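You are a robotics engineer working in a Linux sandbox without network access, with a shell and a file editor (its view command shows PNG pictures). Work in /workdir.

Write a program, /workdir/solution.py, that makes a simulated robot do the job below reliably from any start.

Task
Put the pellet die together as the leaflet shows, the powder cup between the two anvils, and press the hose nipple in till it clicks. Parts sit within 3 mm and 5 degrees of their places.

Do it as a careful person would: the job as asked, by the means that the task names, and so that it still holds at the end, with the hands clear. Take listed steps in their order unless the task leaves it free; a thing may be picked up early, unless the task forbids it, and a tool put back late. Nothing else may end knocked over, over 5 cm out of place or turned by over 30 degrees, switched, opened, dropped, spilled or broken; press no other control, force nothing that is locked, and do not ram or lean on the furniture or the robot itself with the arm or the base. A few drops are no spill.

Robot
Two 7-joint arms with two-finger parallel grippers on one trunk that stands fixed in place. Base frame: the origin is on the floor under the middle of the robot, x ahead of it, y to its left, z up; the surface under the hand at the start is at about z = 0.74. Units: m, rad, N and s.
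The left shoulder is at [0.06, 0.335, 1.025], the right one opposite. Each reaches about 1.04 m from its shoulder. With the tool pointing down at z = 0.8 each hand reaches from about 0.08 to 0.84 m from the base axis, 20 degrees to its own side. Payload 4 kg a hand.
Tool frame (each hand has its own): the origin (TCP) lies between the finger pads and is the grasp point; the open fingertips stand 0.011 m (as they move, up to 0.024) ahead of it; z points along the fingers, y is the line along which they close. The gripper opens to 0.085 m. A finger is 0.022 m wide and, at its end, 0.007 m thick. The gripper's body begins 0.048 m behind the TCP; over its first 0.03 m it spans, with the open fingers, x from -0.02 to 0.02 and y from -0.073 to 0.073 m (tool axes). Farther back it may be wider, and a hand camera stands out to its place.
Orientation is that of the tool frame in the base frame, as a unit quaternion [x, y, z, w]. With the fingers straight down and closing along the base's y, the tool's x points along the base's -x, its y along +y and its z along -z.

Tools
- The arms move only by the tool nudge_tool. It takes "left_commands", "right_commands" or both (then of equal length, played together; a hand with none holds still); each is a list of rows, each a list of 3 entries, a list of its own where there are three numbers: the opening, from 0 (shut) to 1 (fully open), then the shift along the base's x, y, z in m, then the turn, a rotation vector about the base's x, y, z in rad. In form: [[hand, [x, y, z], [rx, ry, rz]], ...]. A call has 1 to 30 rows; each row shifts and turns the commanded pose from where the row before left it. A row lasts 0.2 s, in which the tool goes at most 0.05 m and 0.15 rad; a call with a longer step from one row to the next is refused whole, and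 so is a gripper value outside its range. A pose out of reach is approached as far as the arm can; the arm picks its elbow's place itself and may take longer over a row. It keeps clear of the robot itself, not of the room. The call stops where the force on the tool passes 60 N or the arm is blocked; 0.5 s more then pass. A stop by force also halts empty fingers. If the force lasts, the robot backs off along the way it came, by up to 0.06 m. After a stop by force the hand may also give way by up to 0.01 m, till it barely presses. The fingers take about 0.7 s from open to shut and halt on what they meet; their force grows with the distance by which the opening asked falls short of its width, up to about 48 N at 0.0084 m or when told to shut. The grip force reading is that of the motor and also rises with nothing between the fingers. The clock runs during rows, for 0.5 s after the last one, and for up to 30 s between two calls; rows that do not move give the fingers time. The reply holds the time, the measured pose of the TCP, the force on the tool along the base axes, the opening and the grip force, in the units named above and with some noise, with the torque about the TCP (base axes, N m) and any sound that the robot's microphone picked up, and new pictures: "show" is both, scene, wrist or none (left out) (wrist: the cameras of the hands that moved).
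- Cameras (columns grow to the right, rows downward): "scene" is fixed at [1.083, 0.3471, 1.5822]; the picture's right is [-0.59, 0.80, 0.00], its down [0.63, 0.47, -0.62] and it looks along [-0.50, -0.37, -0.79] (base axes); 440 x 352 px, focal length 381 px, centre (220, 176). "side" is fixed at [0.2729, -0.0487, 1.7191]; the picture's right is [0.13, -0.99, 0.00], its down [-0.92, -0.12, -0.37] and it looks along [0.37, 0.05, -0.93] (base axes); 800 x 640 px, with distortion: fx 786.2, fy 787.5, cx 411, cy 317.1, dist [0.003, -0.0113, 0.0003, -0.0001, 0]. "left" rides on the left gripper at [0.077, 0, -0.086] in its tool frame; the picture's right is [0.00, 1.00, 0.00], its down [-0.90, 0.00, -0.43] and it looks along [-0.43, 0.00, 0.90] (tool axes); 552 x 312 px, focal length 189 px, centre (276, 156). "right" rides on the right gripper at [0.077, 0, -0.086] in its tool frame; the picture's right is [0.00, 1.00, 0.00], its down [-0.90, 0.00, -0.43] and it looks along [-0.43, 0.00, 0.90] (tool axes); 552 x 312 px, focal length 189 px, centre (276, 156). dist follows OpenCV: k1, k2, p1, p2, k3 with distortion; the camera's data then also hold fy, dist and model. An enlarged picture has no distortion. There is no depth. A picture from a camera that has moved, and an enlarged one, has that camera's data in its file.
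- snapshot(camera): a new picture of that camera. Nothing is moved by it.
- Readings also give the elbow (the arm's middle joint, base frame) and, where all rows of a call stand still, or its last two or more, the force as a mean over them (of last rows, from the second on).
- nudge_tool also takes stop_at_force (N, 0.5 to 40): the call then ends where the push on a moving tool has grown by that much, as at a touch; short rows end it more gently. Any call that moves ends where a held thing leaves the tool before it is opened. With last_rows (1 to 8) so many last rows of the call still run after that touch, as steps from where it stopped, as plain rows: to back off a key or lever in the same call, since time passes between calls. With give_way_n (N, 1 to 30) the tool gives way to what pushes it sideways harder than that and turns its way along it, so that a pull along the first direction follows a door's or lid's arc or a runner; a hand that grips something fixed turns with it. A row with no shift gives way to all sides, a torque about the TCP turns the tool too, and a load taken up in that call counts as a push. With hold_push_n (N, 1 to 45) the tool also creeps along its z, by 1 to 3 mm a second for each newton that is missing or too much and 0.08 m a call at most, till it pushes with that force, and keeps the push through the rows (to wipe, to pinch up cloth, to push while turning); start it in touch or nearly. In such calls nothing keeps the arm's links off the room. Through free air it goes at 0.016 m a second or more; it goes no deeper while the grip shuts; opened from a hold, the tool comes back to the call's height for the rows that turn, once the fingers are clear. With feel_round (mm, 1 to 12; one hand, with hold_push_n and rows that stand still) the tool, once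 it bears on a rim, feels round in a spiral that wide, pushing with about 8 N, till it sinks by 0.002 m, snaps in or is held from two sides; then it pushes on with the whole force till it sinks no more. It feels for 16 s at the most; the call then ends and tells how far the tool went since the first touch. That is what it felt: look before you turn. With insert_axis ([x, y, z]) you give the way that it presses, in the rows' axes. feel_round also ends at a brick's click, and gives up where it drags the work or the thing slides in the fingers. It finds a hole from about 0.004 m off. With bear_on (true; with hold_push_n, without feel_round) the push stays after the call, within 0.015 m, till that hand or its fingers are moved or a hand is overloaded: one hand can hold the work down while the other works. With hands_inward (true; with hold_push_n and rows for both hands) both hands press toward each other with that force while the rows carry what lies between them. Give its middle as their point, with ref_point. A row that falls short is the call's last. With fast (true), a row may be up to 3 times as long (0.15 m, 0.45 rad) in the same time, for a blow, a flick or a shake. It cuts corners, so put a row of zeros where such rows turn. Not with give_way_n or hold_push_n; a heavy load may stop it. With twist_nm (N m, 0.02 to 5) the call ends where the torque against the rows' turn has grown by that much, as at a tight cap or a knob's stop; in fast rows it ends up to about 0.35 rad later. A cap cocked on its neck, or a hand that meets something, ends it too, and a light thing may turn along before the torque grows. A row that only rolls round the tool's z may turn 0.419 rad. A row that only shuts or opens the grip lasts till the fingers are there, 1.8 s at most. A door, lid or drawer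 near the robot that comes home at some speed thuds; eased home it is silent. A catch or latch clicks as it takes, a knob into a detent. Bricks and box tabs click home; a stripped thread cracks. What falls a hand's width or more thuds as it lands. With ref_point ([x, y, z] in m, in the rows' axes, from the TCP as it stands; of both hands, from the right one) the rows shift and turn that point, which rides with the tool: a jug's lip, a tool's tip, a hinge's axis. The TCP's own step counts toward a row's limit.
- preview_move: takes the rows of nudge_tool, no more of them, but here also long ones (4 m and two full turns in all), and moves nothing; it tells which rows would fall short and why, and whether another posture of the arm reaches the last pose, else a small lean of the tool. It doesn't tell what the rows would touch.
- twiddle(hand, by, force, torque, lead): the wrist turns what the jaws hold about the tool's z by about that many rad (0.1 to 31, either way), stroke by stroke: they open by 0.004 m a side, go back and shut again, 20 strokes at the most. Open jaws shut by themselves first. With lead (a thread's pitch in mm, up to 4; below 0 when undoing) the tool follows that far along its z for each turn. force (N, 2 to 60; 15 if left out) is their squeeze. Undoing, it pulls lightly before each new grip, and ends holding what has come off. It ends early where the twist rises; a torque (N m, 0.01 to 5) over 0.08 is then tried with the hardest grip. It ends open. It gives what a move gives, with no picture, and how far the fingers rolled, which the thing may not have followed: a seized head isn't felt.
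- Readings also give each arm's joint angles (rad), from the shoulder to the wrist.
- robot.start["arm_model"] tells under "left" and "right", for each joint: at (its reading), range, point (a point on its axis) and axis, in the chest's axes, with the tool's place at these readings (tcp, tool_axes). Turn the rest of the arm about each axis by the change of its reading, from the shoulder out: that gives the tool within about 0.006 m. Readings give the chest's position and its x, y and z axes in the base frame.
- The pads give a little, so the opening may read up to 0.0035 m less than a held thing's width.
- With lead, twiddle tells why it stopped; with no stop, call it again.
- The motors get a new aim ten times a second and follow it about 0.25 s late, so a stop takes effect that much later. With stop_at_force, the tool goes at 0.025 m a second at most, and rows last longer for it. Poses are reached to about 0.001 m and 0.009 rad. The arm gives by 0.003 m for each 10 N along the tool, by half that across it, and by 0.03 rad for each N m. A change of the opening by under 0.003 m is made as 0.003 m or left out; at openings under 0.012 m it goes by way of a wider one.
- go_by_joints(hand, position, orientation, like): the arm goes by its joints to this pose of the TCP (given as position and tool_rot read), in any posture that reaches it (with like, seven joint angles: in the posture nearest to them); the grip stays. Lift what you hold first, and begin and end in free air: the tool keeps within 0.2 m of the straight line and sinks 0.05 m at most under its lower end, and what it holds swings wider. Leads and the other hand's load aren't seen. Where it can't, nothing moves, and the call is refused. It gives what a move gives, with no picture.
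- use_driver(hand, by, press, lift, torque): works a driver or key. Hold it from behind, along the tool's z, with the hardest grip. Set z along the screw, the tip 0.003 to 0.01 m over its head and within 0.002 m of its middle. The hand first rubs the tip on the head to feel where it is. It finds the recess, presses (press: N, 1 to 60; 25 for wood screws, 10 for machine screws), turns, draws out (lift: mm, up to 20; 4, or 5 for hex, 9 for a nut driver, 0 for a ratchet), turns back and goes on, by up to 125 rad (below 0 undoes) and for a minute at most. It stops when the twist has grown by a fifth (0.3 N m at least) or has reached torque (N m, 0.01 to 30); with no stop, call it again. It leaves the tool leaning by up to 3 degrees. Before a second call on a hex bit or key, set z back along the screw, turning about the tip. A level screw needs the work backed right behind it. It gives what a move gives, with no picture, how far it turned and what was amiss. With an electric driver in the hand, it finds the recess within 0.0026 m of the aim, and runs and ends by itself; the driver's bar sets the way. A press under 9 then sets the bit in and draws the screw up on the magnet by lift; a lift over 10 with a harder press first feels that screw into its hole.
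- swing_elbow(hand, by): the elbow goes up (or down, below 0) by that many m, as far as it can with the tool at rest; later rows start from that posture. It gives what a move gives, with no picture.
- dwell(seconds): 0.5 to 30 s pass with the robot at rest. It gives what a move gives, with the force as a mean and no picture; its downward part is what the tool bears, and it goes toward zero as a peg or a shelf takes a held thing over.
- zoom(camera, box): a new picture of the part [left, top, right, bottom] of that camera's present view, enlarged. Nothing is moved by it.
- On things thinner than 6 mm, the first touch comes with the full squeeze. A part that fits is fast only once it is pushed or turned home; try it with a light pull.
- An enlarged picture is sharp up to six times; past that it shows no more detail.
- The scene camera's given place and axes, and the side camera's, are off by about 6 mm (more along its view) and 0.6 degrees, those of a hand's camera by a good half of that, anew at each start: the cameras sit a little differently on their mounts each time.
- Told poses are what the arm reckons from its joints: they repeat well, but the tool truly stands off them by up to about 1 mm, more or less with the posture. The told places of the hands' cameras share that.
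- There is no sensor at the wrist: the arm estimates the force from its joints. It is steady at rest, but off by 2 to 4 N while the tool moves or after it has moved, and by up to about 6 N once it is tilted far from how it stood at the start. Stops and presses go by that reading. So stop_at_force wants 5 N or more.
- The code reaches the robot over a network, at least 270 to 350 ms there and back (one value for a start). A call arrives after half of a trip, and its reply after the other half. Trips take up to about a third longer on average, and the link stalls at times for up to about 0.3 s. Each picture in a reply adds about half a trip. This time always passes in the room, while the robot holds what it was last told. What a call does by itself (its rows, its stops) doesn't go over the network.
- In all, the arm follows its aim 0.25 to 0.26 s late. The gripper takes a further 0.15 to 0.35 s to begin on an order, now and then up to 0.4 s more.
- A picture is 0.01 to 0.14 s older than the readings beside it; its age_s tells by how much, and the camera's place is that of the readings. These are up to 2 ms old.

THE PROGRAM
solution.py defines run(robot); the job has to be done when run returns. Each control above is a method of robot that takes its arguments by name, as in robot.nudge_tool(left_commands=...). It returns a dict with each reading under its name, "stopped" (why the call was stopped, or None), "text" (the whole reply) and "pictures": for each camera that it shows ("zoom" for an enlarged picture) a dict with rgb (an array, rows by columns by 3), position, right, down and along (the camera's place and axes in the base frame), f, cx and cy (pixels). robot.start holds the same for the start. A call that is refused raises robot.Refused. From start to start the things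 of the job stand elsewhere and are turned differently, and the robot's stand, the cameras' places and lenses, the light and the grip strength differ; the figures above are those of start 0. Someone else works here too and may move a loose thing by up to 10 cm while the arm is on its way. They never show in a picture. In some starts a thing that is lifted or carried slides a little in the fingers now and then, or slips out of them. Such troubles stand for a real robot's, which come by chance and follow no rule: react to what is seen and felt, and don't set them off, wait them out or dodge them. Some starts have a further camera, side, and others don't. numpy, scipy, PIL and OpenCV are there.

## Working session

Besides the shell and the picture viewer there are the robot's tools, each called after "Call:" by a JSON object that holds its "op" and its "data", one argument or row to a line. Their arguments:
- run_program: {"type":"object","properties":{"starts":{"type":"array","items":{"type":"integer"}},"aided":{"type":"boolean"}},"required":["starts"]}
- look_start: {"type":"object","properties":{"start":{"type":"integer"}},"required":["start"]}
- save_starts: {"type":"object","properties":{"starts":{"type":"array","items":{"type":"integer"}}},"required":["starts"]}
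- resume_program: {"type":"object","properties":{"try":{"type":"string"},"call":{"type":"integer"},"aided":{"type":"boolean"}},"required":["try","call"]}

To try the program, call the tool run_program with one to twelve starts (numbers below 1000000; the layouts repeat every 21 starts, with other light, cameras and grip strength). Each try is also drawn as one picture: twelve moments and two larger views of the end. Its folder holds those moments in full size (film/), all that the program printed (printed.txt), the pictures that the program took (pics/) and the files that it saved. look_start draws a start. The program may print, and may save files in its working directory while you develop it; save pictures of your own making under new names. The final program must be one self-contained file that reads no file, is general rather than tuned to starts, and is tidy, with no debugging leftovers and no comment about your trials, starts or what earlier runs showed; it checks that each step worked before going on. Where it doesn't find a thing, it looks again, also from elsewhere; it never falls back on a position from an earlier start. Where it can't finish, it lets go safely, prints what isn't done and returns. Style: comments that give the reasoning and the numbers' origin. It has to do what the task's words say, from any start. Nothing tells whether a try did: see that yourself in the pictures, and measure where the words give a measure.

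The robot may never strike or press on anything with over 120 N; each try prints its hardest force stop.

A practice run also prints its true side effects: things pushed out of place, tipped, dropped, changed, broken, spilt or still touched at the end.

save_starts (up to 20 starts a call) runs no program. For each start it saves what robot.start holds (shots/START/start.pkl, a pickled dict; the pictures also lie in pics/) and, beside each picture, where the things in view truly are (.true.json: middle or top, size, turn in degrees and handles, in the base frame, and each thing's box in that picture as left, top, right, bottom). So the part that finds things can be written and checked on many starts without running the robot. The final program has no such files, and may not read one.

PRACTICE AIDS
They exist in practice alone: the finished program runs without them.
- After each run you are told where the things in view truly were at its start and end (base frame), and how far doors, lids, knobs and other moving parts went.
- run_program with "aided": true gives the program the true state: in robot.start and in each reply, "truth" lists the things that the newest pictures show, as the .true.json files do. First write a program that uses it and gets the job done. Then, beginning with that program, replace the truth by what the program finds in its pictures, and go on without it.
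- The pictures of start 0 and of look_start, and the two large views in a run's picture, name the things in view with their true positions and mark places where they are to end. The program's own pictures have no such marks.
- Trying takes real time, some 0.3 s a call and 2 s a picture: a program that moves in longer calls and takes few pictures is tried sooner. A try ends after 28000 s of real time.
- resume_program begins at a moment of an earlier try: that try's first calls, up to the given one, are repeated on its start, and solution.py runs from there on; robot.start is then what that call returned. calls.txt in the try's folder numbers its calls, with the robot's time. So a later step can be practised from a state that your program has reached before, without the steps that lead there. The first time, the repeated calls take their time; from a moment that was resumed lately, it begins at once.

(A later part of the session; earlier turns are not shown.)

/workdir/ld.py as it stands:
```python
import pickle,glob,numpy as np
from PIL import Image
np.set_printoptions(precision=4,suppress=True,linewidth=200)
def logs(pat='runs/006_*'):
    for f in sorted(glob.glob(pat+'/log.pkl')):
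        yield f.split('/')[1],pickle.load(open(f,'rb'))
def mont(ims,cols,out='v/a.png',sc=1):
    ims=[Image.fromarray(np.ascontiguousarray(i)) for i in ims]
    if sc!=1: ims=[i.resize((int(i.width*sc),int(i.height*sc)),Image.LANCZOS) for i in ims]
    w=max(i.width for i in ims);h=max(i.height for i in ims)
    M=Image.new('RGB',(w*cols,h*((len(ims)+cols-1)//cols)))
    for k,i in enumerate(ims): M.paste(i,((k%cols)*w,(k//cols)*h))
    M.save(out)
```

```bash
cd /workdir && sed -n 930,1374p solution.py
```

```text
        wanted = sum(step.kind is kind for step in STEPS if step not in self.done)
        return wanted - sum(thing.kind is kind for thing in self.loose)

    def failed(self, thing):
        """The headings from which the thing could not be taken where it lies now."""
        return [heading for other, heading in self.failures
                if other.kind.name == thing.kind.name and apart(other.middle, thing.middle) < 0.03]

    @property
    def clicked(self):
        """Whether the nipple was heard to snap in, and not to pop out again."""
        return [sound for sound in self.sounds if sound in ("snap", "click", "pop")][-1:] in (["snap"], ["click"])

    # ---- getting about

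    def get_ready(self):
        """Raise both hands and calibrate their cameras, against another background if the first one will not do."""
        for hand, where in zip(self.hands, STATIONS):
            hand.take_posture(station(*where))
            if not hand.calibrate():
                hand.move(station(where[0], NEAR))
                hand.calibrate()

    def headroom(self, pose):
        """How far the pose must be raised for the hand and its load to pass over the die and the tallest part."""
        tallest = max([BOARD + SLEEVE.height] + [PORT.height + step.level for step in self.done])
        return max(TABLE + tallest + CLEARANCE - pose.apply(self.hand.outline())[:, 2].min(), 0.0)

    def travel(self, goal):
        """Up, across and down. An arm that ends just short of the goal gets one more try."""
        hand = self.hand
        way = [pose.shifted(lift * UP) for pose in (hand.aim, goal) if (lift := self.headroom(pose))] + [goal]
        if not hand.move(*way) and not (apart(hand.pose.position, goal.position) < 0.01 and hand.move(goal)):
            raise Trouble(f"the {hand.side} hand was held up on its way")

    def park(self):
        """High on the hand's own side, out of the other's way."""
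        rest = Pose(np.array([0.56, 0.4 * self.hand.sign, 0.98]), attitude(0, np.radians(16)))
        if apart(self.hand.pose.position, rest.position) > 0.02:
            self.travel(rest)

    def use(self, hand):
        if hand is not self.hand:
            self.park()
            self.hand = hand

    def look_over(self, thing):
        """Bring the camera 0.15 m straight over the thing, where a pixel of an enlarged picture is under 0.2 mm."""
        hand = self.hand
        rotation = attitude(hand.heading, min(hand.tilt, np.radians(44)))
        eye = (thing.middle if thing.fallen else thing.top) + 0.15 * UP
        pose = Pose(eye - rotation.apply(hand.mount.position), rotation)
        if hand.held:  # draw back till the held part does not hide the thing
            gap = (thing.top - pose.apply(hand.held.foot)) @ pose.forward - thing.kind.radius - hand.held.kind.radius
            pose = pose.shifted(min(gap - 0.008, 0) * pose.forward)
        pose = pose.shifted(max(thing.top[2] + CLEARANCE - pose.apply(hand.outline())[:, 2].min(), 0) * UP)
        self.travel(pose.shifted(self.headroom(pose) * UP))

    # ---- finding things

    def view_from(self, y, tilt):
        """A survey picture: the upper two thirds of the frame, which the fingers leave free."""
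        if not self.hand.held:
            self.use(self.hands[y < 0])
            self.hand.asked = FULL_OPENING
        self.travel(station(y, tilt))
        return self.hand.zoom([276, 101], 1.53)

    def credible(self, thing):
        """Whether a fit is a real part. Not if it floats, is faint, or has eluded the fingers time after time."""
        if thing.lying:
            ground = TABLE + (PORT.height if apart(thing.middle, self.centre) < 0.1 else BOARD)
            if thing.bottom > ground + 0.01 or len(self.failed(thing)) > 3:
                return False
        return thing.support > (0.65 if in_work_area(thing.middle) else 0.8) and len(self.failed(thing)) < 7

    def examine(self, guess, below, above):
        """Check a standing candidate in a picture of its own. Its height tells it from others with like circles."""
        seen = self.hand.measure(guess, deep=0.018)
        if seen and not seen.fallen and self.credible(seen) and -below < seen.top[2] - guess.top[2] < above:
            return seen
        return None

    def spot_die(self, view):
        """Look for the die as two round tops the right way apart: the boss and the port, or what is on them by now."""
        middle = next((step for step in (PLUNGER_STEP, SLEEVE_STEP) if step in self.done), ON_BOSS)
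        beside = NIPPLE_STEP if self.done else ON_PORT
        tops = [candidates(view, place.kind, TABLE + PORT.height + place.level) for place in (middle, beside)]
        pairs = (pair for pair in product(*tops) if abs(apart(pair[0].top, pair[1].top) - PORT_OFFSET) < 0.01)
        for pair in islice(pairs, 6):
            centre, port = (self.examine(guess, 0.008, 0.008) for guess in pair)
            if centre and port and abs(apart(centre.top, port.top) - PORT_OFFSET) < 0.005:
                self.centre, self.port = (np.r_[thing.top[:2], TABLE + PORT.height] for thing in (centre, port))
                return True
        return False

    def find_die(self):
        """Look for the die from several places over the middle of the table, the hand's own side first."""
        side = self.hand.sign
        for y, tilt in (0.08, FAR), (0.02, NEAR), (0.18, FAR), (-0.08, FAR), (-0.15, NEAR):
            if self.spot_die(self.view_from(y * side, tilt)):
                return
        raise NotFound("the die base is not to be seen")

    def spot_standing(self, view):
        """Note the missing parts that stand in view: on a board, or 6 mm lower on the table or 16 mm up on the base."""
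        for kind in filter(self.missing, PARTS):
            unknown = (guess for guess in candidates(view, kind, TABLE + BOARD + kind.height)
                       if all(view.off_sight(other.top, guess.top) > other.kind.radius for other in self.known))
            for guess in islice(unknown, 6):
                if self.missing(kind) and (seen := self.examine(guess, 0.012, 0.022)):
                    self.loose.append(seen)

    def spot_fallen(self, view, kind):
        """Note the best fit for a fallen part of this kind, if there is one in view."""
        fits = [self.hand.seek(kind, point) for point in blotches(view, kind, self.known)[:12]]
        fits = [fit for fit in fits if fit and self.credible(fit)
                and all(apart(fit.middle, other.middle) > other.kind.radius for other in self.known)]
        self.loose += sorted(fits, key=lambda fit: fit.support)[-1:]

    def find(self, kind):
        """Survey till the kind is found: first for standing parts alone, which is quick, then for fallen ones too.

        The main stations are all visited while any part is missing, since the fingers have to keep clear of each.
        """
        for number, where in enumerate(STATIONS[:4] + STATIONS):
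            view = self.view_from(*where)
            if self.centre is None and not self.spot_die(view):
                self.find_die()
                view = self.view_from(*where)
            self.spot_standing(view)
            if number >= 4 and self.missing(kind):
                self.spot_fallen(view, kind)
            if not any(map(self.missing, PARTS if number < 3 else [kind])):
                return
        self.loose, self.failures = [], []  # it may have been taken for another part: begin afresh next time
        raise NotFound(f"the {kind.name} is not to be seen")

    # ---- picking up

    def release_seat(self, step):
        """Where the part is let go: in its seat, or as far in as it gets before the fingertips reach its guide."""
        seat = self.seat(step)
        if step.kind in (SEAL, ANVIL, CUP):
            return seat.raised(self.seat(step.guide).top[2] + step.kind.grip.depth - seat.top[2])
        return seat

    def release_heading(self, hand, step, tilt):
        beside = self.loose + [self.seat(NIPPLE_STEP if self.done else ON_BOSS)]
        return best_heading(hand, self.release_seat(step), tilt, beside, room=0.008)

    def plan(self, step, *ways, least_tilt=16, rests=()):
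        """Choose the hand, its attitude and one of the ways of taking a part, for the pick and the release together.

        Under 16 degrees of tilt the camera sees the held part too much from the side. More tilt reaches farther, but
        leaves less of the pads on the part.
        """
        options = []
        for hand, thing, tilt in product(self.hands, ways, np.radians(np.arange(least_tilt, 45, 4))):
            cost, heading = best_heading(hand, thing, tilt, [*self.obstacles(), *rests], self.failed(thing))
            if not thing.fallen and not rests:
                cost += self.release_heading(hand, step, tilt)[0]
            options.append((cost + 6 * tilt, hand, thing, heading, tilt))
        _, hand, thing, heading, tilt = min(options, key=lambda option: option[0])
        self.use(hand)
        hand.heading, hand.tilt = heading, tilt
        return thing

    def take(self, thing):
        """Grasp and lift the thing. As it may be moved meanwhile, it is measured from above and again 8 mm over it."""
        hand, kind = self.hand, thing.kind

        def aim_at(guess):
            view = hand.look(guess)
            seen = measure(view, guess, sideways=0.006, deep=0.006 if guess.fallen else 0.012, floor=TABLE - 0.005)
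            if not seen:
                if guess.fallen and (seen := hand.seek(kind, guess.middle)) and self.credible(seen):
                    self.loose.insert(0, seen)  # it has rolled on a little
                raise Trouble(f"the {kind.name} is no longer where it was")
            if right_way_up(view, seen).axis @ seen.axis < 0:
                self.loose.insert(0, seen.flipped())
                raise Trouble(f"the {kind.name} is the other way round")
            seen.axis = seen.axis if seen.lean > 3 else UP  # less is within the error of the fit
            return seen, grasp(seen, hand.heading, hand.tilt)[0]

        pose, hand.hold = grasp(thing, hand.heading, hand.tilt)
        self.failures.append((thing, pose.heading))  # till the part is seen in the fingers
        hand.asked = hand.hold.width + hand.hold.room
        self.look_over(thing)
        thing, pose = aim_at(thing)
        depth = thing.extent(UP) - 0.002 if thing.fallen else hand.hold.depth
        self.travel(pose.shifted((depth + 0.008) * (UP if thing.fallen else thing.axis)))
        thing, pose = aim_at(thing)
        if hand.lower(pose, force=8) > (0.004 if thing.fallen else depth / 2):
            raise Trouble(f"the fingers met something beside the {kind.name}")
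        hand.close_on(thing)
        hand.move(hand.aim.shifted(0.022 * UP), stride=0.008)  # slowly, till it is clear of its socket or rests
        hand.check_hold()
        self.failures.pop()

    def work_spot(self):
        """The freest place in front of the die, where either hand can reach a part from the side."""
        spots = [np.array([x, y, TABLE]) for x in (0.46, 0.42) for y in (0, 0.04, -0.04)]
        return max(spots, key=lambda spot: min([0.1] + [apart(spot + [0, y, 0], other.top) - other.kind.radius
                                                        for y in (-0.1, 0, 0.1) for other in self.obstacles()]))

    def set_down(self, rotation, spot):
        """Put the held part on the table, with the tool about so turned, and tell how the part lies then."""
        hand = self.hand
        axis = rotation.apply(hand.held.axis)
        squared = np.sign(axis) * (np.abs(axis) == np.abs(axis).max())  # just upright, or just along x or y
        rotation = swing(axis, squared) * rotation
        pose = Pose(spot - rotation.apply(hand.held.middle), rotation)
        pose = pose.shifted(pose.carry(hand.held).extent(UP) / 2 * UP)
        pose = pose.shifted(max(TABLE + 0.0015 - pose.apply(hand_points(hand.hold.width))[:, 2].min(), 0) * UP)
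        if apart(hand.pose.position, pose.position) > 0.05:
            self.travel(pose.shifted(0.022 * UP))
        else:
            hand.move(pose.shifted(0.022 * UP))
        hand.lower(pose, force=6)
        thing = hand.pose.carry(hand.held)
        hand.let_go()
        hand.rise(0.04)
        return thing.raised(TABLE - thing.bottom)

    def turn_over(self, thing, step):
        """One move toward standing a fallen part up.

        It is first laid on the work spot with its axis along y. There a hand takes it from the side of its top, tilted
        by 60 degrees, and swings to 30 degrees the other way. That quarter turn stands it up (or lays down one that
        was upside down) while the gripper's body stays over the table.
        """
        spot = self.work_spot()
        if apart(thing.middle, spot) < 0.04 and abs(thing.axis[0]) < 0.35 and thing.lean > 80:
            self.use(self.hands[int(thing.axis[1] < 0)] if thing.lying else self.hand)
            hand = self.hand
            hand.heading, hand.tilt = -QUARTER * hand.sign, np.radians(60)
            self.take(thing)
            rotation = attitude(hand.pose.heading, np.radians(-30))
        else:
            self.take(self.plan(step, thing))
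            hand = self.hand
            rotation = attitude(0 if hand.hold.width == thing.kind.height else -QUARTER * hand.sign, hand.tilt)
        return self.set_down(rotation, spot)

    def free_seal(self, seal, step):
        """Move a seal that has dropped among its rests to the bare table, where there is room for the usual grasp.

        The hand is tilted steeply, so that only the corners of the fingertips go down to pinch the wall, on the side
        where they miss the rests.
        """
        self.look_over(self.plan(step, seal))
        seal = self.hand.measure(seal) or seal
        if not (rests := rests_near(self.hand.zoom_on(seal.top, 0.055), seal)):
            return seal
        pinches = [Grip(0.0105, 0.005, 0.0105, aside=side * 0.0208, give=0.003, room=0.006) for side in (1, -1)]
        ways = [replace(seal, kind=replace(SEAL, grip=pinch)) for pinch in pinches]
        self.take(self.plan(step, *ways, least_tilt=36, rests=rests))
        return replace(self.set_down(attitude(0, self.hand.tilt), self.work_spot()), kind=SEAL)

    def pick(self, step):
        """Get the step's part into a hand, upright."""
        kind = step.kind
        if self.missing(kind):
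            self.find(kind)
        thing = next(thing for thing in self.loose if thing.kind is kind)
        self.loose.remove(thing)  # if anything goes wrong from here on, it has to be found anew
        if kind is SEAL and not thing.fallen and thing.bottom < TABLE + BOARD + REST.height / 2:
            thing = self.free_seal(thing, step)
        for _ in range(4):  # a move to the work spot, two quarter turns and one to spare
            if thing.fallen:
                thing = self.turn_over(thing, step)
        self.take(self.plan(step, thing))

    # ---- fitting

    def placing_pose(self, seat):
        """The tool's pose that brings the held part upright into the seat, however it sits in the fingers."""
        hand = self.hand
        rotation = attitude(hand.heading, hand.tilt)
        rotation = swing(rotation.apply(hand.held.axis), UP) * rotation
        return Pose(seat.top - rotation.apply(hand.held.top), rotation)

    def insert(self, step):
        """Line the held part up with its guide, lower it till it stops, and let go."""
        hand, kind = self.hand, step.kind
        guide = self.seat(step.guide)
        _, hand.heading = self.release_heading(hand, step, hand.tilt)
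        self.look_over(guide)
        hand.check_hold()
        seen = hand.measure(guide, sideways=0.006, deep=0.006, lean=0.01)
        if not seen:
            self.find_die()
            raise Trouble("the die base is no longer where it was")
        self.centre, self.port = self.centre + seen.top - guide.top, self.port + seen.top - guide.top
        seat = self.release_seat(step)
        entry = seen.top[2] - seat.foot[2]  # the way down from the first touch
        above = seat.raised(entry + 0.004)
        self.travel(self.placing_pose(above))
        hand.check_hold()
        hand.settle(self.placing_pose(above))

        def short():
            return hand.pose.carry(hand.held).top[2] - seat.top[2]

        if kind is SEAL:
            # The finger in its hole would land on the boss, so the seal is left on top of that, to be pressed down.
            hand.lower(self.placing_pose(seat.raised(0.0005)))
        else:
            hand.lower(self.placing_pose(seat.raised(-0.006)))
            if short() > 0.0025:  # the force reading also jumps where the part only brushes the chamfer
                hand.lower(hand.pose.shifted(-(short() + 0.006) * UP))
            if short() > max(0.0025, entry - 0.006):  # it stands on the rim
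                hand.push(8, feel_round=3)
                # The rigid parts guide themselves once they are past both chamfers; the nipple has to stand alone.
                if entry - short() < (0.006 if kind is NIPPLE else 0.0032):
                    raise Trouble(f"the {kind.name} does not go in")
        hand.let_go()
        hand.rise(entry + 0.025)

    def square_up(self, seen):
        """Choose the hand and the attitude for pressing: as upright as the reach allows, the jaws along any lean."""
        self.use(self.hands[int(seen.top[1] < 0)])
        hand, options = self.hand, []
        for tilt, off in product(np.radians(np.arange(0, 25, 2)), np.radians(np.arange(-80, 81, 10))):
            heading = hand.bearing(seen) + off
            pose = Pose(seen.top + 0.04 * UP, attitude(heading, tilt))
            overstretch = max(hand.stretch(pose) - STRETCH - 0.015, 0)  # the empty hand may go a little farther
            options.append((tilt + abs(seen.axis @ pose.forward) + 0.02 * off ** 2 + 50 * overstretch, heading, tilt))
        _, hand.heading, hand.tilt = min(options)

    def press(self, step, seen, forces):
        """Press a part down with the fingertips: shut on a solid one, and astride the 32 mm core on a ring."""
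        self.square_up(seen)
        hand, kind = self.hand, step.kind
        hand.asked = 0.039 if kind in (SEAL, SLEEVE, COLLAR) else 0.0
        rotation = attitude(hand.heading, hand.tilt)
        self.look_over(seen)
        seen = hand.measure(seen, deep=0.004) or seen
        # A disc that hangs askew in the bore is pressed on its high side, 6 mm out at 15 degrees, to tip it level.
        uphill = -0.025 * seen.axis * [1, 1, 0] * (kind in (ANVIL, CUP))
        pose = Pose(seen.top + uphill - rotation.apply([0, 0, fingertip(hand.asked)]), rotation)
        above = pose.shifted((max(self.seat(step.guide).top[2] - seen.top[2], 0) + 0.009) * UP)
        self.travel(above)
        hand.settle(above)
        hand.lower(pose.shifted(-0.005 * UP), force=6)
        for force in forces:
            if kind is not NIPPLE or not self.clicked:
                hand.push(force, give_way_n=3)  # giving way keeps the push from dragging the base along
        hand.rise(0.04)

    # ---- checking

    def at_level(self, seat, tolerance, lean):
        """The part as it is seen in its seat, if its top is at about that height."""
        seen = self.hand.measure(seat, sideways=0.008, deep=tolerance, lean=lean)
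        return seen if seen and abs(seen.top[2] - seat.top[2]) < tolerance else None

    def inspect(self, step):
        """The step's part as it is seen on the die, in its seat or higher up, or None if it is not there."""
        hand, kind, seat, guide = self.hand, step.kind, self.seat(step), self.seat(step.guide)
        if kind in (SEAL, COLLAR):  # their inner circles would be mixed up with those of the boss or the plunger
            seat.kind = replace(kind, rings=kind.rings[:1])
        hand.asked = 0.05
        self.look_over(seat.raised(max(guide.top[2] - seat.top[2], 0)))
        seen = self.at_level(seat, 0.006, lean=0.1)
        # All that goes into the bore has the same circle, so the part has to fit better than what lies under it.
        if in_bore := kind in (ANVIL, CUP, PLUNGER):
            under = ON_BOSS if self.done[-1] is SLEEVE_STEP else self.done[-1]
            floor = self.at_level(self.seat(under), 0.004, lean=0.01)
            if floor and floor.support > (seen.support if seen else LIKELY):
                return None
        enough = POSSIBLE if in_bore else LIKELY
        if seen and seen.support > enough:
            return seen
        # Is it caught at the guide's mouth? Most likely it then hangs askew, some 6 mm lower than if it stood on top.
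        perched = seat.raised(guide.top[2] - seat.foot[2])
        self.look_over(perched)
        for deep in 0.004, 0.01:
            seen = hand.measure(perched.raised(-0.006), sideways=0.012, deep=deep)
            if seen and seen.support > enough and seen.top[2] > seat.top[2]:
                return seen
        return perched if in_bore else None  # if the bore's floor is hidden, something is stuck over it

    def confirm(self, step):
        """Whether the part is home, after pressing it there if need be."""
        kind, seat = step.kind, self.seat(step)
        for forces in PUSH_FITS.get(kind, NUDGES) + ((),):
            seen = self.inspect(step)
            if not seen:
                return False
            # The task allows 3 mm; while a push is left, 2 mm is asked, for the camera's error. The nipple's last
            # millimetre cannot be seen, so its click tells.
            high = seen.top[2] - seat.top[2]
            home = high < 0.003 and self.clicked if kind is NIPPLE else high < (0.002 if forces else 0.003)
            if home:
                return True
            # A part that is off the middle by more than its guide can set right is picked up again, not pressed.
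            entered = seen.foot[2] < self.seat(step.guide).top[2] - 0.001
            if apart(seen.top, seat.top) > (0.006 if entered else 0.002):
                self.loose.insert(0, replace(seen, kind=kind))
                return False
            if forces:
                self.press(step, seen, forces)
        raise Trouble(f"the {kind.name} does not go home")

    def fit(self, step):
        """Do one step of the leaflet, over again if need be, till it is seen to be done."""
        vain_searches = 0
        for attempt in range(14):
            try:
                if not self.hand.held:
                    # Also after a slip the die is looked at first: the part may have fallen onto it.
                    if attempt and self.centre is not None and self.confirm(step):
                        self.done.append(step)
                        return
                    self.pick(step)
                self.insert(step)
            except Trouble as trouble:
                vain_searches += isinstance(trouble, NotFound)
                if vain_searches == 3:
                    raise
                print(f"Trying again: {trouble}.")
        raise Trouble(f"the {step.kind.name} could not be fitted")

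    def withdraw(self):
        """Set down what is still held, and get the hand clear of the work."""
        if self.hand.held:
            self.set_down(self.hand.pose.rotation, self.work_spot())
        self.park()


def run(robot):
    job = Job(robot)
    try:
        job.get_ready()
        for step in STEPS:
            job.fit(step)
    except (Trouble, robot.Refused) as trouble:
        left = ", ".join(step.kind.name for step in STEPS if step not in job.done)
        print(f"Not finished: {trouble}. Still to be fitted: {left}.")
    try:
        job.withdraw()
    except (Trouble, robot.Refused) as trouble:
        print(f"The hands could not be cleared: {trouble}.")
```

View /workdir/runs/037_start123/film.png

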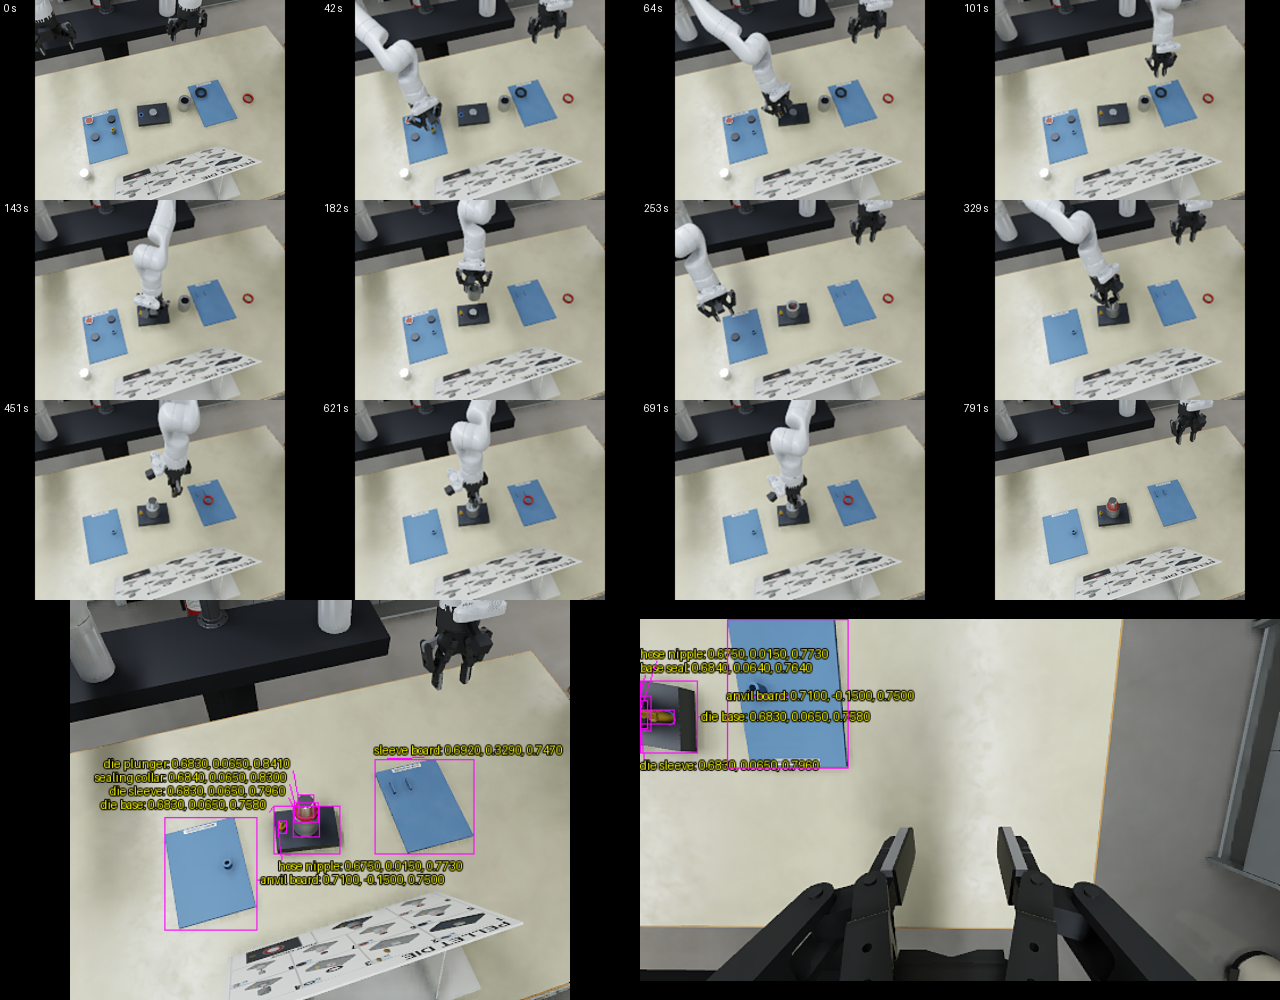

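```bash
cd /workdir && cat show.py && cat dev.py && cat lg && wc -l runs/037_start123/calls.txt && awk 'NR>=1' runs/037_start123/calls.txt | cut -c1-170 | sed -n '215,300p'
```

```text
import sys
from ld import *
import main
from main import *
KIND={k.name:k for k in (BOSS,PORT,NIPPLE,SEAL,SLEEVE,ANVIL,CUP,PLUNGER,COLLAR)}
def mkview(e):
    p,(mp,mq),o,*t=e['args']; return View(p,t[0] if t else MOUNT.position,Pose(mp,Rotation.from_quat(mq)),o)
def draw(e,th=None,dots=True):
    v=mkview(e); im=e['args'][0]['rgb'].copy()
    im=np.clip(255*(im/255.)**0.7,0,255).astype(np.uint8)
    if 'res' in e and dots:
        th=th or Thing(replace(KIND[e['kind']],rings=e.get('rings',KIND[e['kind']].rings)),e['res'][0],e['res'][1])
        if th.kind.name!='hose nipple' and (v.position-th.middle)@th.axis<0: th=th.flipped()
        pts=visible_edges(v,th,32)
        for p in v.project(pts[0]) if pts else []:
            cv2.circle(im,(int(round(p[0])),int(round(p[1]))),1,(0,255,0),-1)
    cv2.putText(im,f"{e['call']} {e.get('who','')} {e['res'][2] if 'res' in e else 0:.2f}",(4,16),0,.55,(255,0,255),2)
    return im
def load(r): return pickle.load(open(sorted(glob.glob(f'runs/{r}*/log.pkl'))[0],'rb'))
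if __name__=='__main__':
    ims=[]
    for a in sys.argv[1:]:
        r,c=a.split(':'); L=load(r); cs=[int(x) for x in c.split(',')]
        ims+=[draw(e) for e in L if e['call'] in cs and 'args' in e]
    mont(ims,3,'v/a.png',0.9)

# ======== DEV ========
import pickle, builtins, traceback
np.set_printoptions(precision=4,suppress=True,linewidth=200)
_LOG=[]; _TXT=open('log.txt','w'); _T={}; _N=[0]
def dprint(*a): builtins.print(*a,file=_TXT,flush=True)
_print=print
def print(*a):
    dprint('>>',*a)
    if not QUIET: _print(*a)
QUIET=False
class Proxy:
    def __init__(s,r): s._r=r; s.start=r.start; s.Refused=r.Refused; s.note(r.start)
    def note(s,r):
        if r.get('truth'):
            d={}
            for t in r['truth']: d.setdefault(t['name'],[]).append(t)
            for k,l in d.items():
                if len(l)>=len(_T.get(k,[])): _T[k]=l
            _T['last']=r['truth']
            for k,l in d.items():
                for i,t in enumerate(l): _T.setdefault('all',{})[k,i]=t
    def __getattr__(s,n):
        def f(**k):
            _N[0]+=1
            r=getattr(s._r,n)(**k); s.note(r)
            if n not in('zoom','snapshot'):
                ex=[l for l in r['text'].split('\n') if not any(l.startswith(a) for a in ('clock','left_','right_','chest')) and 'joints allow' not in l]
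                side='left' if 'left_commands' in k or k.get('hand')=='left' else 'right'
                rows=k.get(side+'_commands',[[0]])
                dprint(f"  #{_N[0]} t{r.get('clock')} {n[:5]} {side[0]} n{len(rows)} ask{rows[-1][0]*85:.1f}",{a:b for a,b in k.items() if 'commands' not in a and a not in('insert_axis','position','orientation','like')} or '',r.get(side+'_position'),'F',r.get(side+'_contact_force'),'o',r.get(side+'_opening'),'g',r.get(side+'_grip_force'),' | '.join(ex)[:330],'J',np.round(r.get(side+'_joint angles',0),1).tolist())
            else:
                s.pic=list(r['pictures'].values())[0]
            return r
        return f
_vinit=View.__init__
def _vi(s,picture,told,mount,opening):
    _vinit(s,picture,told,mount,opening); s.args=(picture,(mount.position,mount.rotation.as_quat()),opening,told); s.call=_N[0]; s.truth=_T.get('last')
View.__init__=_vi
_measure=measure; _fit=fine_fit; _B=[None]
def fine_fit(*a):
    r=_fit(*a)
    if _B[0] is None or r.support>_B[0].support: _B[0]=r
    return r
def measure(view,guess,*a,**k):
    if a: return _measure(view,guess,*a)
    _B[0]=None
    res=_measure(view,guess,**k); r=res or _B[0]
    if r is None: dprint(f'  #{view.call} MEAS none'); return res
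    tr=[t for t in (view.truth or []) if guess.kind.name in t['name']]
    e=''
    if tr:
        t=min(tr,key=lambda t:np.linalg.norm(np.array(t['centre'])-r.top)); c=np.array(t['centre'])
        e=f"err {((r.top-r.axis*guess.kind.height/2-c)*1e3).round(1)} tt {t['tilt']}"
    import sys
    who=sys._getframe(1).f_code.co_name
    if who=='measure': who=sys._getframe(2).f_code.co_name
    if who=='at_level': who='inspect'
    dprint(f"  #{view.call} MEAS {who} {guess.kind.name.split()[-1]} {'ok' if res else 'NO'} sup {r.support:.2f} top {r.top} d {((r.top-guess.top)*1e3).round(1)} lean {r.lean:.1f}",e)
    _LOG.append(dict(tag='meas',who=who,ok=bool(res),call=view.call,args=view.args,kind=guess.kind.name,guess=(guess.top.copy(),guess.axis.copy()),rings=guess.kind.rings,k=k,res=(r.top.copy(),r.axis.copy(),r.support),truth=view.truth))
    return res
_cand=candidates
def candidates(view,kind,level):
    if not any(e['tag']=='wide' and e['call']==view.call for e in _LOG): _LOG.append(dict(tag='wide',call=view.call,args=view.args,truth=view.truth))
    return _cand(view,kind,level)
_plan=Job.plan
def _pl(s,step,*a,**k):
    t=_plan(s,step,*a,**k); dprint('PLAN',step.kind.name,s.hand.side,np.degrees([s.hand.heading,s.hand.tilt]).round(),t.kind.grip.aside or '','rests' if k else ''); return t
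Job.plan=_pl
def _peek(s):
    dprint('  PEEK',_N[0],[(t['name'].split()[-1],t['centre'],t['tilt']) for t in _T.get('last',[]) if s.centre is not None and apart(np.array(t['centre']),s.centre)<.07 and t['name'].endswith(STEPS[len(s.done)].kind.name)])
Job.peek=_peek
_sq=Job.square_up
def _squ(s,seen):
    _sq(s,seen); dprint('SQUARE',s.hand.side,np.degrees([s.hand.heading,s.hand.tilt]).round())
Job.square_up=_squ
_sv=Job.find
def _surv(s,needed):
    try: _sv(s,needed)
    finally:
        if s.done or _N[0]>60: print('  lies',[(t['name'].split()[-1],t['centre'],t['tilt']) for t in _T.get('all',{}).values() if needed.name in t['name']])
Job.find=_surv
_ap=any_pose
def any_pose(view,kind,point):
    r=_ap(view,kind,point)
    tr=[t for t in (view.truth or []) if kind.name in t['name']]
    dprint(f"  #{view.call} ANY {kind.name} at {point}",r and f"sup {r.support:.2f} mid {r.middle} lean {r.lean:.0f}",[(t['centre'],t['tilt']) for t in tr])
    _LOG.append(dict(tag='any',who='any',call=view.call,args=view.args,kind=kind.name,point=point,truth=view.truth,**(dict(res=(r.top,r.axis,r.support)) if r else {})))
    return r
_cal=Hand.calibrate
def _calib(s):
    ok=_cal(s)
    if not ok: print('NOT CALIBRATED')
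    return ok
Hand.calibrate=_calib
_run=run
def run(robot):
    P=Proxy(robot)
    try: _run(P)
    except Exception:
        dprint(traceback.format_exc()); _print(traceback.format_exc()[-150:])
    pickle.dump(_LOG,open('log.pkl','wb'))
#!/bin/bash
# lg run [from [to]]   (J=1 keeps joints)
sed 's/; the commanded pose now.* J / J /; s/the force on the tool changed by as much as was asked/FORCE/; s/stride//; s/nudge //; s/stop_at_force/saf/; s/, / /g; s/^  //' $(ls -d runs/$1* | head -1)/log.txt | ( [ -n "$J" ] && cat || sed 's/ J \[.*//' ) | cut -c1-260 | sed -n "${2:-1},${3:-\$}p"
511 runs/037_start123/calls.txt
215 345.0 s nudge_tool
216 346.9 s nudge_tool
217 348.4 s nudge_tool
218 348.7 s zoom
219 352.1 s nudge_tool
220 354.3 s nudge_tool
221 354.7 s zoom
222 355.9 s nudge_tool
223 356.3 s zoom
224 357.3 s zoom
225 361.0 s nudge_tool
226 361.4 s zoom
227 363.3 s nudge_tool
228 364.4 s nudge_tool
229 365.4 s nudge_tool
230 366.5 s nudge_tool
231 369.8 s nudge_tool
232 372.7 s nudge_tool
233 374.6 s nudge_tool
234 375.6 s nudge_tool
235 377.3 s nudge_tool
236 377.6 s zoom
237 379.0 s nudge_tool
238 379.3 s zoom
239 380.2 s zoom
240 383.5 s nudge_tool
241 383.9 s zoom
242 386.0 s nudge_tool
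243 387.1 s nudge_tool
244 390.3 s nudge_tool
245 393.2 s nudge_tool
246 395.1 s nudge_tool
247 396.5 s nudge_tool
248 398.1 s nudge_tool
249 398.6 s zoom
250 400.1 s nudge_tool
251 400.6 s zoom
252 401.5 s zoom
253 403.7 s nudge_tool
254 404.0 s zoom
255 405.3 s nudge_tool
256 405.7 s zoom
257 406.7 s zoom
258 409.9 s nudge_tool
259 410.3 s zoom
260 412.2 s nudge_tool
261 413.2 s nudge_tool
262 414.3 s nudge_tool
263 415.4 s nudge_tool
264 418.7 s nudge_tool
265 421.6 s nudge_tool
266 423.5 s nudge_tool
267 424.5 s nudge_tool
268 426.1 s nudge_tool
269 426.5 s zoom
270 427.9 s nudge_tool
271 428.3 s zoom
272 429.2 s zoom
273 434.1 s nudge_tool
274 434.5 s zoom
275 436.6 s nudge_tool
276 437.7 s nudge_tool
277 438.8 s nudge_tool
278 439.9 s nudge_tool
279 443.2 s nudge_tool
280 446.0 s nudge_tool
281 447.9 s nudge_tool
282 449.1 s nudge_tool
283 450.8 s nudge_tool
284 451.2 s zoom
285 452.5 s nudge_tool
286 452.9 s zoom
287 454.0 s zoom
288 456.2 s nudge_tool
289 456.6 s zoom
290 457.8 s nudge_tool
291 458.2 s zoom
292 459.2 s zoom
293 463.4 s nudge_tool
294 463.8 s zoom
295 465.7 s nudge_tool
296 466.7 s nudge_tool
297 470.0 s nudge_tool
298 472.9 s nudge_tool
299 474.8 s nudge_tool
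300 475.8 s nudge_tool
```

```bash
cd /workdir && ls runs/037_start123/pics | head -8; ls runs/037_start123/pics | wc -l; cat ed.py; ls
```

```text
000_left.json
000_left.png
000_right.json
000_right.png
000_scene.json
000_scene.png
000_side.json
000_side.png
364
class F:
    def __init__(s,n): s.n=n; s.s=open(n).read()
    def rep(s,a,b,n=1):
        assert s.s.count(a)==n,(a,s.s.count(a)); s.s=s.s.replace(a,b)
    def between(s,a,b,new):
        i=s.s.index(a); j=s.s.index(b,i); s.s=s.s[:i]+new+s.s[j:]
    def __enter__(s): return s
    def __exit__(s,t,*a):
        if t is None: open(s.n,'w').write(s.s)
aid.py
c89.py
cal.pkl
cal.py
ccol.py
chk.py
cl.py
dev.py
e1.py
e2.py
ed.py
ev.py
ev2.py
fin
fs.py
fs2.py
fs3.pkl
fs3.py
fs4.py
fs5.py
fs6.py
ik.py
ld.py
lg
lib0.py
log.txt
lst.py
lst2.py
main.py
main_old.py
main_v2.py
main_v3.py
main_v4.py
main_v5.py
main_v6.py
main_v7.py
main_v8.py
main_v9.py
mont.py
pics
runs
sany.py
scen1.py
scen2.py
scen3.py
scen4.py
scen5.py
scen6.py
shots
show.py
solution.py
start0
t1.py
t10.py
t11.py
t12.pkl
t12.py
t13.py
t2.py
t3.py
t4.py
t5.py
t6.py
t7.py
t8.py
t9.py
v
vis.py
```

```bash
cd /workdir && ls runs/037_start123/pics | sed -n '150,260p' | tr '\n' ' '; cat ld.py; cat runs/037_start123/pics/$(ls runs/037_start123/pics | grep json | tail -1)
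```

```text
223_zoom.png 225_zoom.json 225_zoom.png 230_zoom.json 230_zoom.png 232_zoom.json 232_zoom.png 233_zoom.json 233_zoom.png 235_zoom.json 235_zoom.png 244_zoom.json 244_zoom.png 245_zoom.json 245_zoom.png 248_zoom.json 248_zoom.png 250_zoom.json 250_zoom.png 255_zoom.json 255_zoom.png 258_zoom.json 258_zoom.png 260_zoom.json 260_zoom.png 261_zoom.json 261_zoom.png 263_zoom.json 263_zoom.png 274_zoom.json 274_zoom.png 276_zoom.json 276_zoom.png 277_zoom.json 277_zoom.png 279_zoom.json 279_zoom.png 288_zoom.json 288_zoom.png 290_zoom.json 290_zoom.png 291_zoom.json 291_zoom.png 293_zoom.json 293_zoom.png 295_zoom.json 295_zoom.png 296_zoom.json 296_zoom.png 299_zoom.json 299_zoom.png 309_zoom.json 309_zoom.png 311_zoom.json 311_zoom.png 313_zoom.json 313_zoom.png 315_zoom.json 315_zoom.png 325_zoom.json 325_zoom.png 328_zoom.json 328_zoom.png 329_zoom.json 329_zoom.png 331_zoom.json 331_zoom.png 333_zoom.json 333_zoom.png 334_zoom.json 334_zoom.png 336_zoom.json 336_zoom.png 345_zoom.json 345_zoom.png 347_zoom.json 347_zoom.png 348_zoom.json 348_zoom.png 350_zoom.json 350_zoom.png 361_zoom.json 361_zoom.png 363_zoom.json 363_zoom.png 364_zoom.json 364_zoom.png 366_zoom.json 366_zoom.png 368_zoom.json 368_zoom.png 369_zoom.json 369_zoom.png 371_zoom.json 371_zoom.png 378_zoom.json 378_zoom.png 381_zoom.json 381_zoom.png 382_zoom.json 382_zoom.png 384_zoom.json 384_zoom.png 394_zoom.json 394_zoom.png 396_zoom.json 396_zoom.png 397_zoom.json 397_zoom.png 399_zoom.json 399_zoom.png import pickle,glob,numpy as np
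from PIL import Image
np.set_printoptions(precision=4,suppress=True,linewidth=200)
def logs(pat='runs/006_*'):
    for f in sorted(glob.glob(pat+'/log.pkl')):
        yield f.split('/')[1],pickle.load(open(f,'rb'))
def mont(ims,cols,out='v/a.png',sc=1):
    ims=[Image.fromarray(np.ascontiguousarray(i)) for i in ims]
    if sc!=1: ims=[i.resize((int(i.width*sc),int(i.height*sc)),Image.LANCZOS) for i in ims]
    w=max(i.width for i in ims);h=max(i.height for i in ims)
    M=Image.new('RGB',(w*cols,h*((len(ims)+cols-1)//cols)))
    for k,i in enumerate(ims): M.paste(i,((k%cols)*w,(k//cols)*h))
    M.save(out)
{"position": [0.6818, 0.0637, 1.0132], "right": [-0.3937, -0.9192, -0.0034], "down": [-0.9062, 0.3876, 0.1687], "along": [-0.1538, 0.0696, -0.9856], "f": 839.1, "cx": 272.2, "cy": 300.3, "age_s": 0.021}
```

View /workdir/runs/037_start124/film.png

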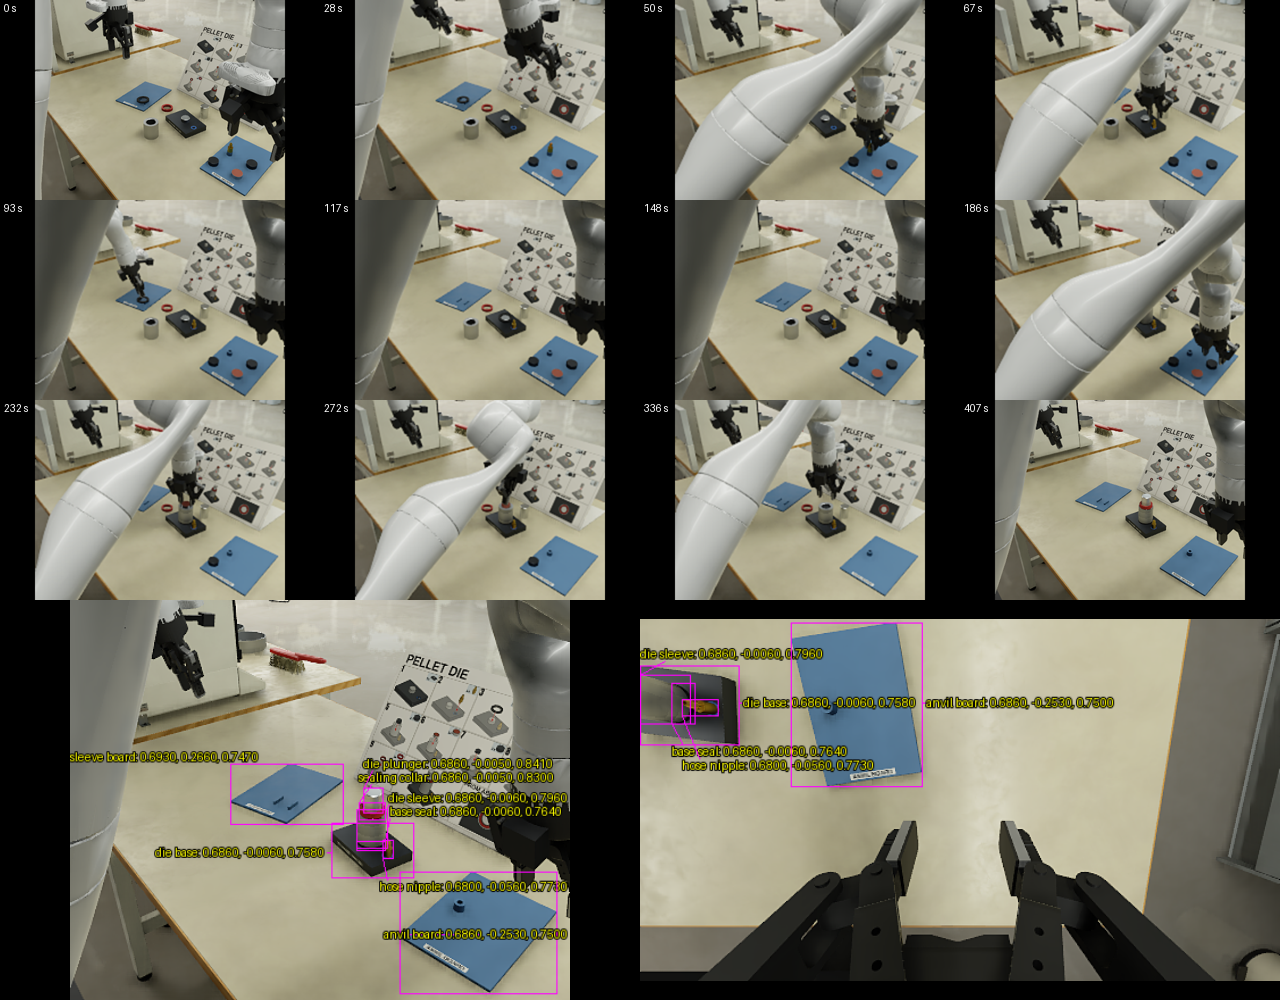

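View /workdir/runs/037_start128/film.png

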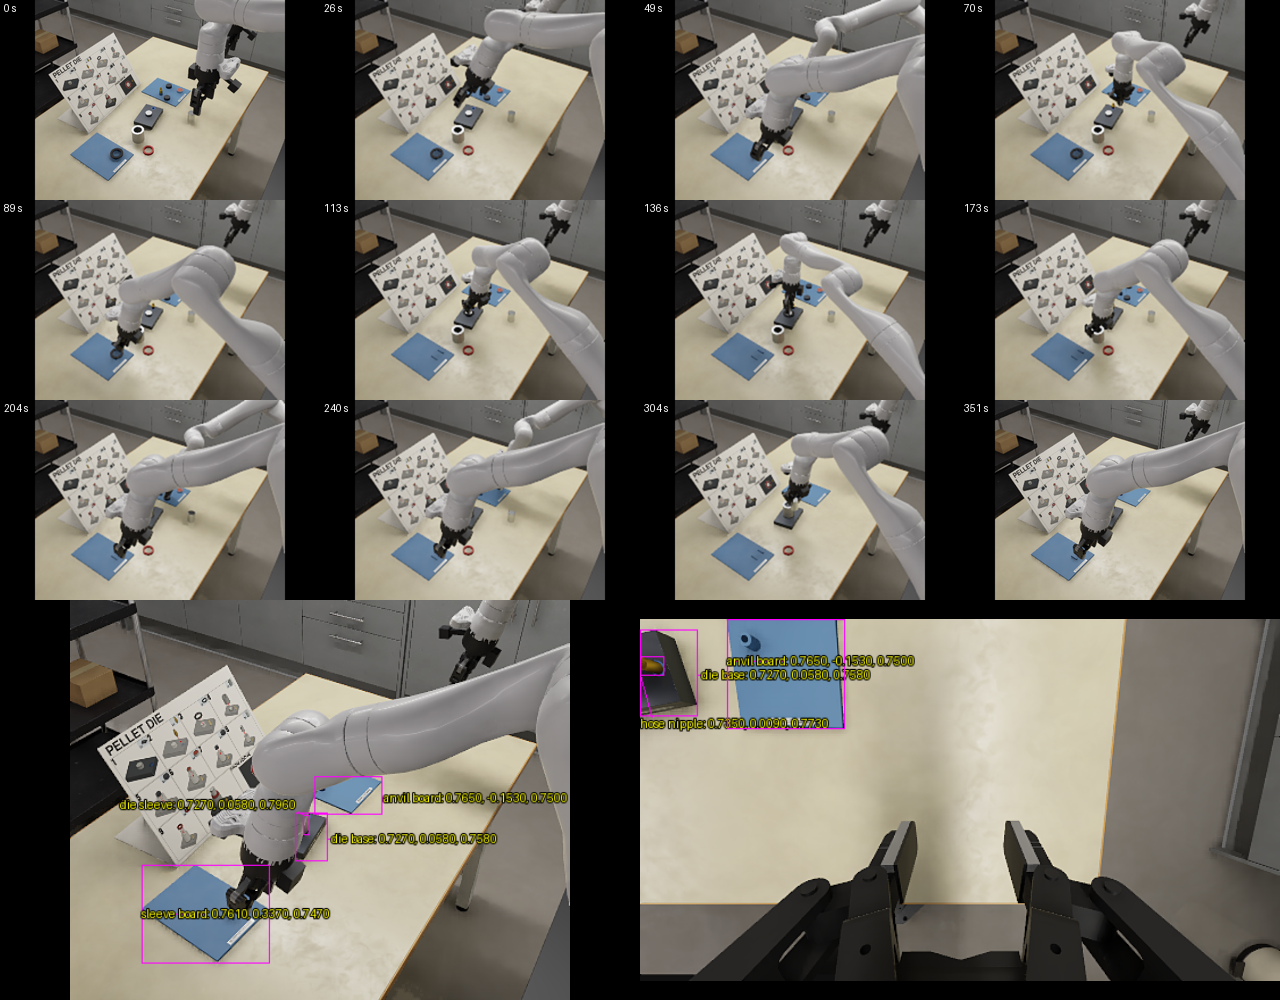

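```bash
cd /workdir && cat main.py dev.py > solution.py && python - <<'E'
from ld import *
ims=[np.array(Image.open(f'runs/037_start123/pics/{n}_zoom.png').convert('RGB')) for n in (255,258,260,261,263,274)]
mont(ims,3,'v/a.png',0.8)
E
```

```text
(no output)
```

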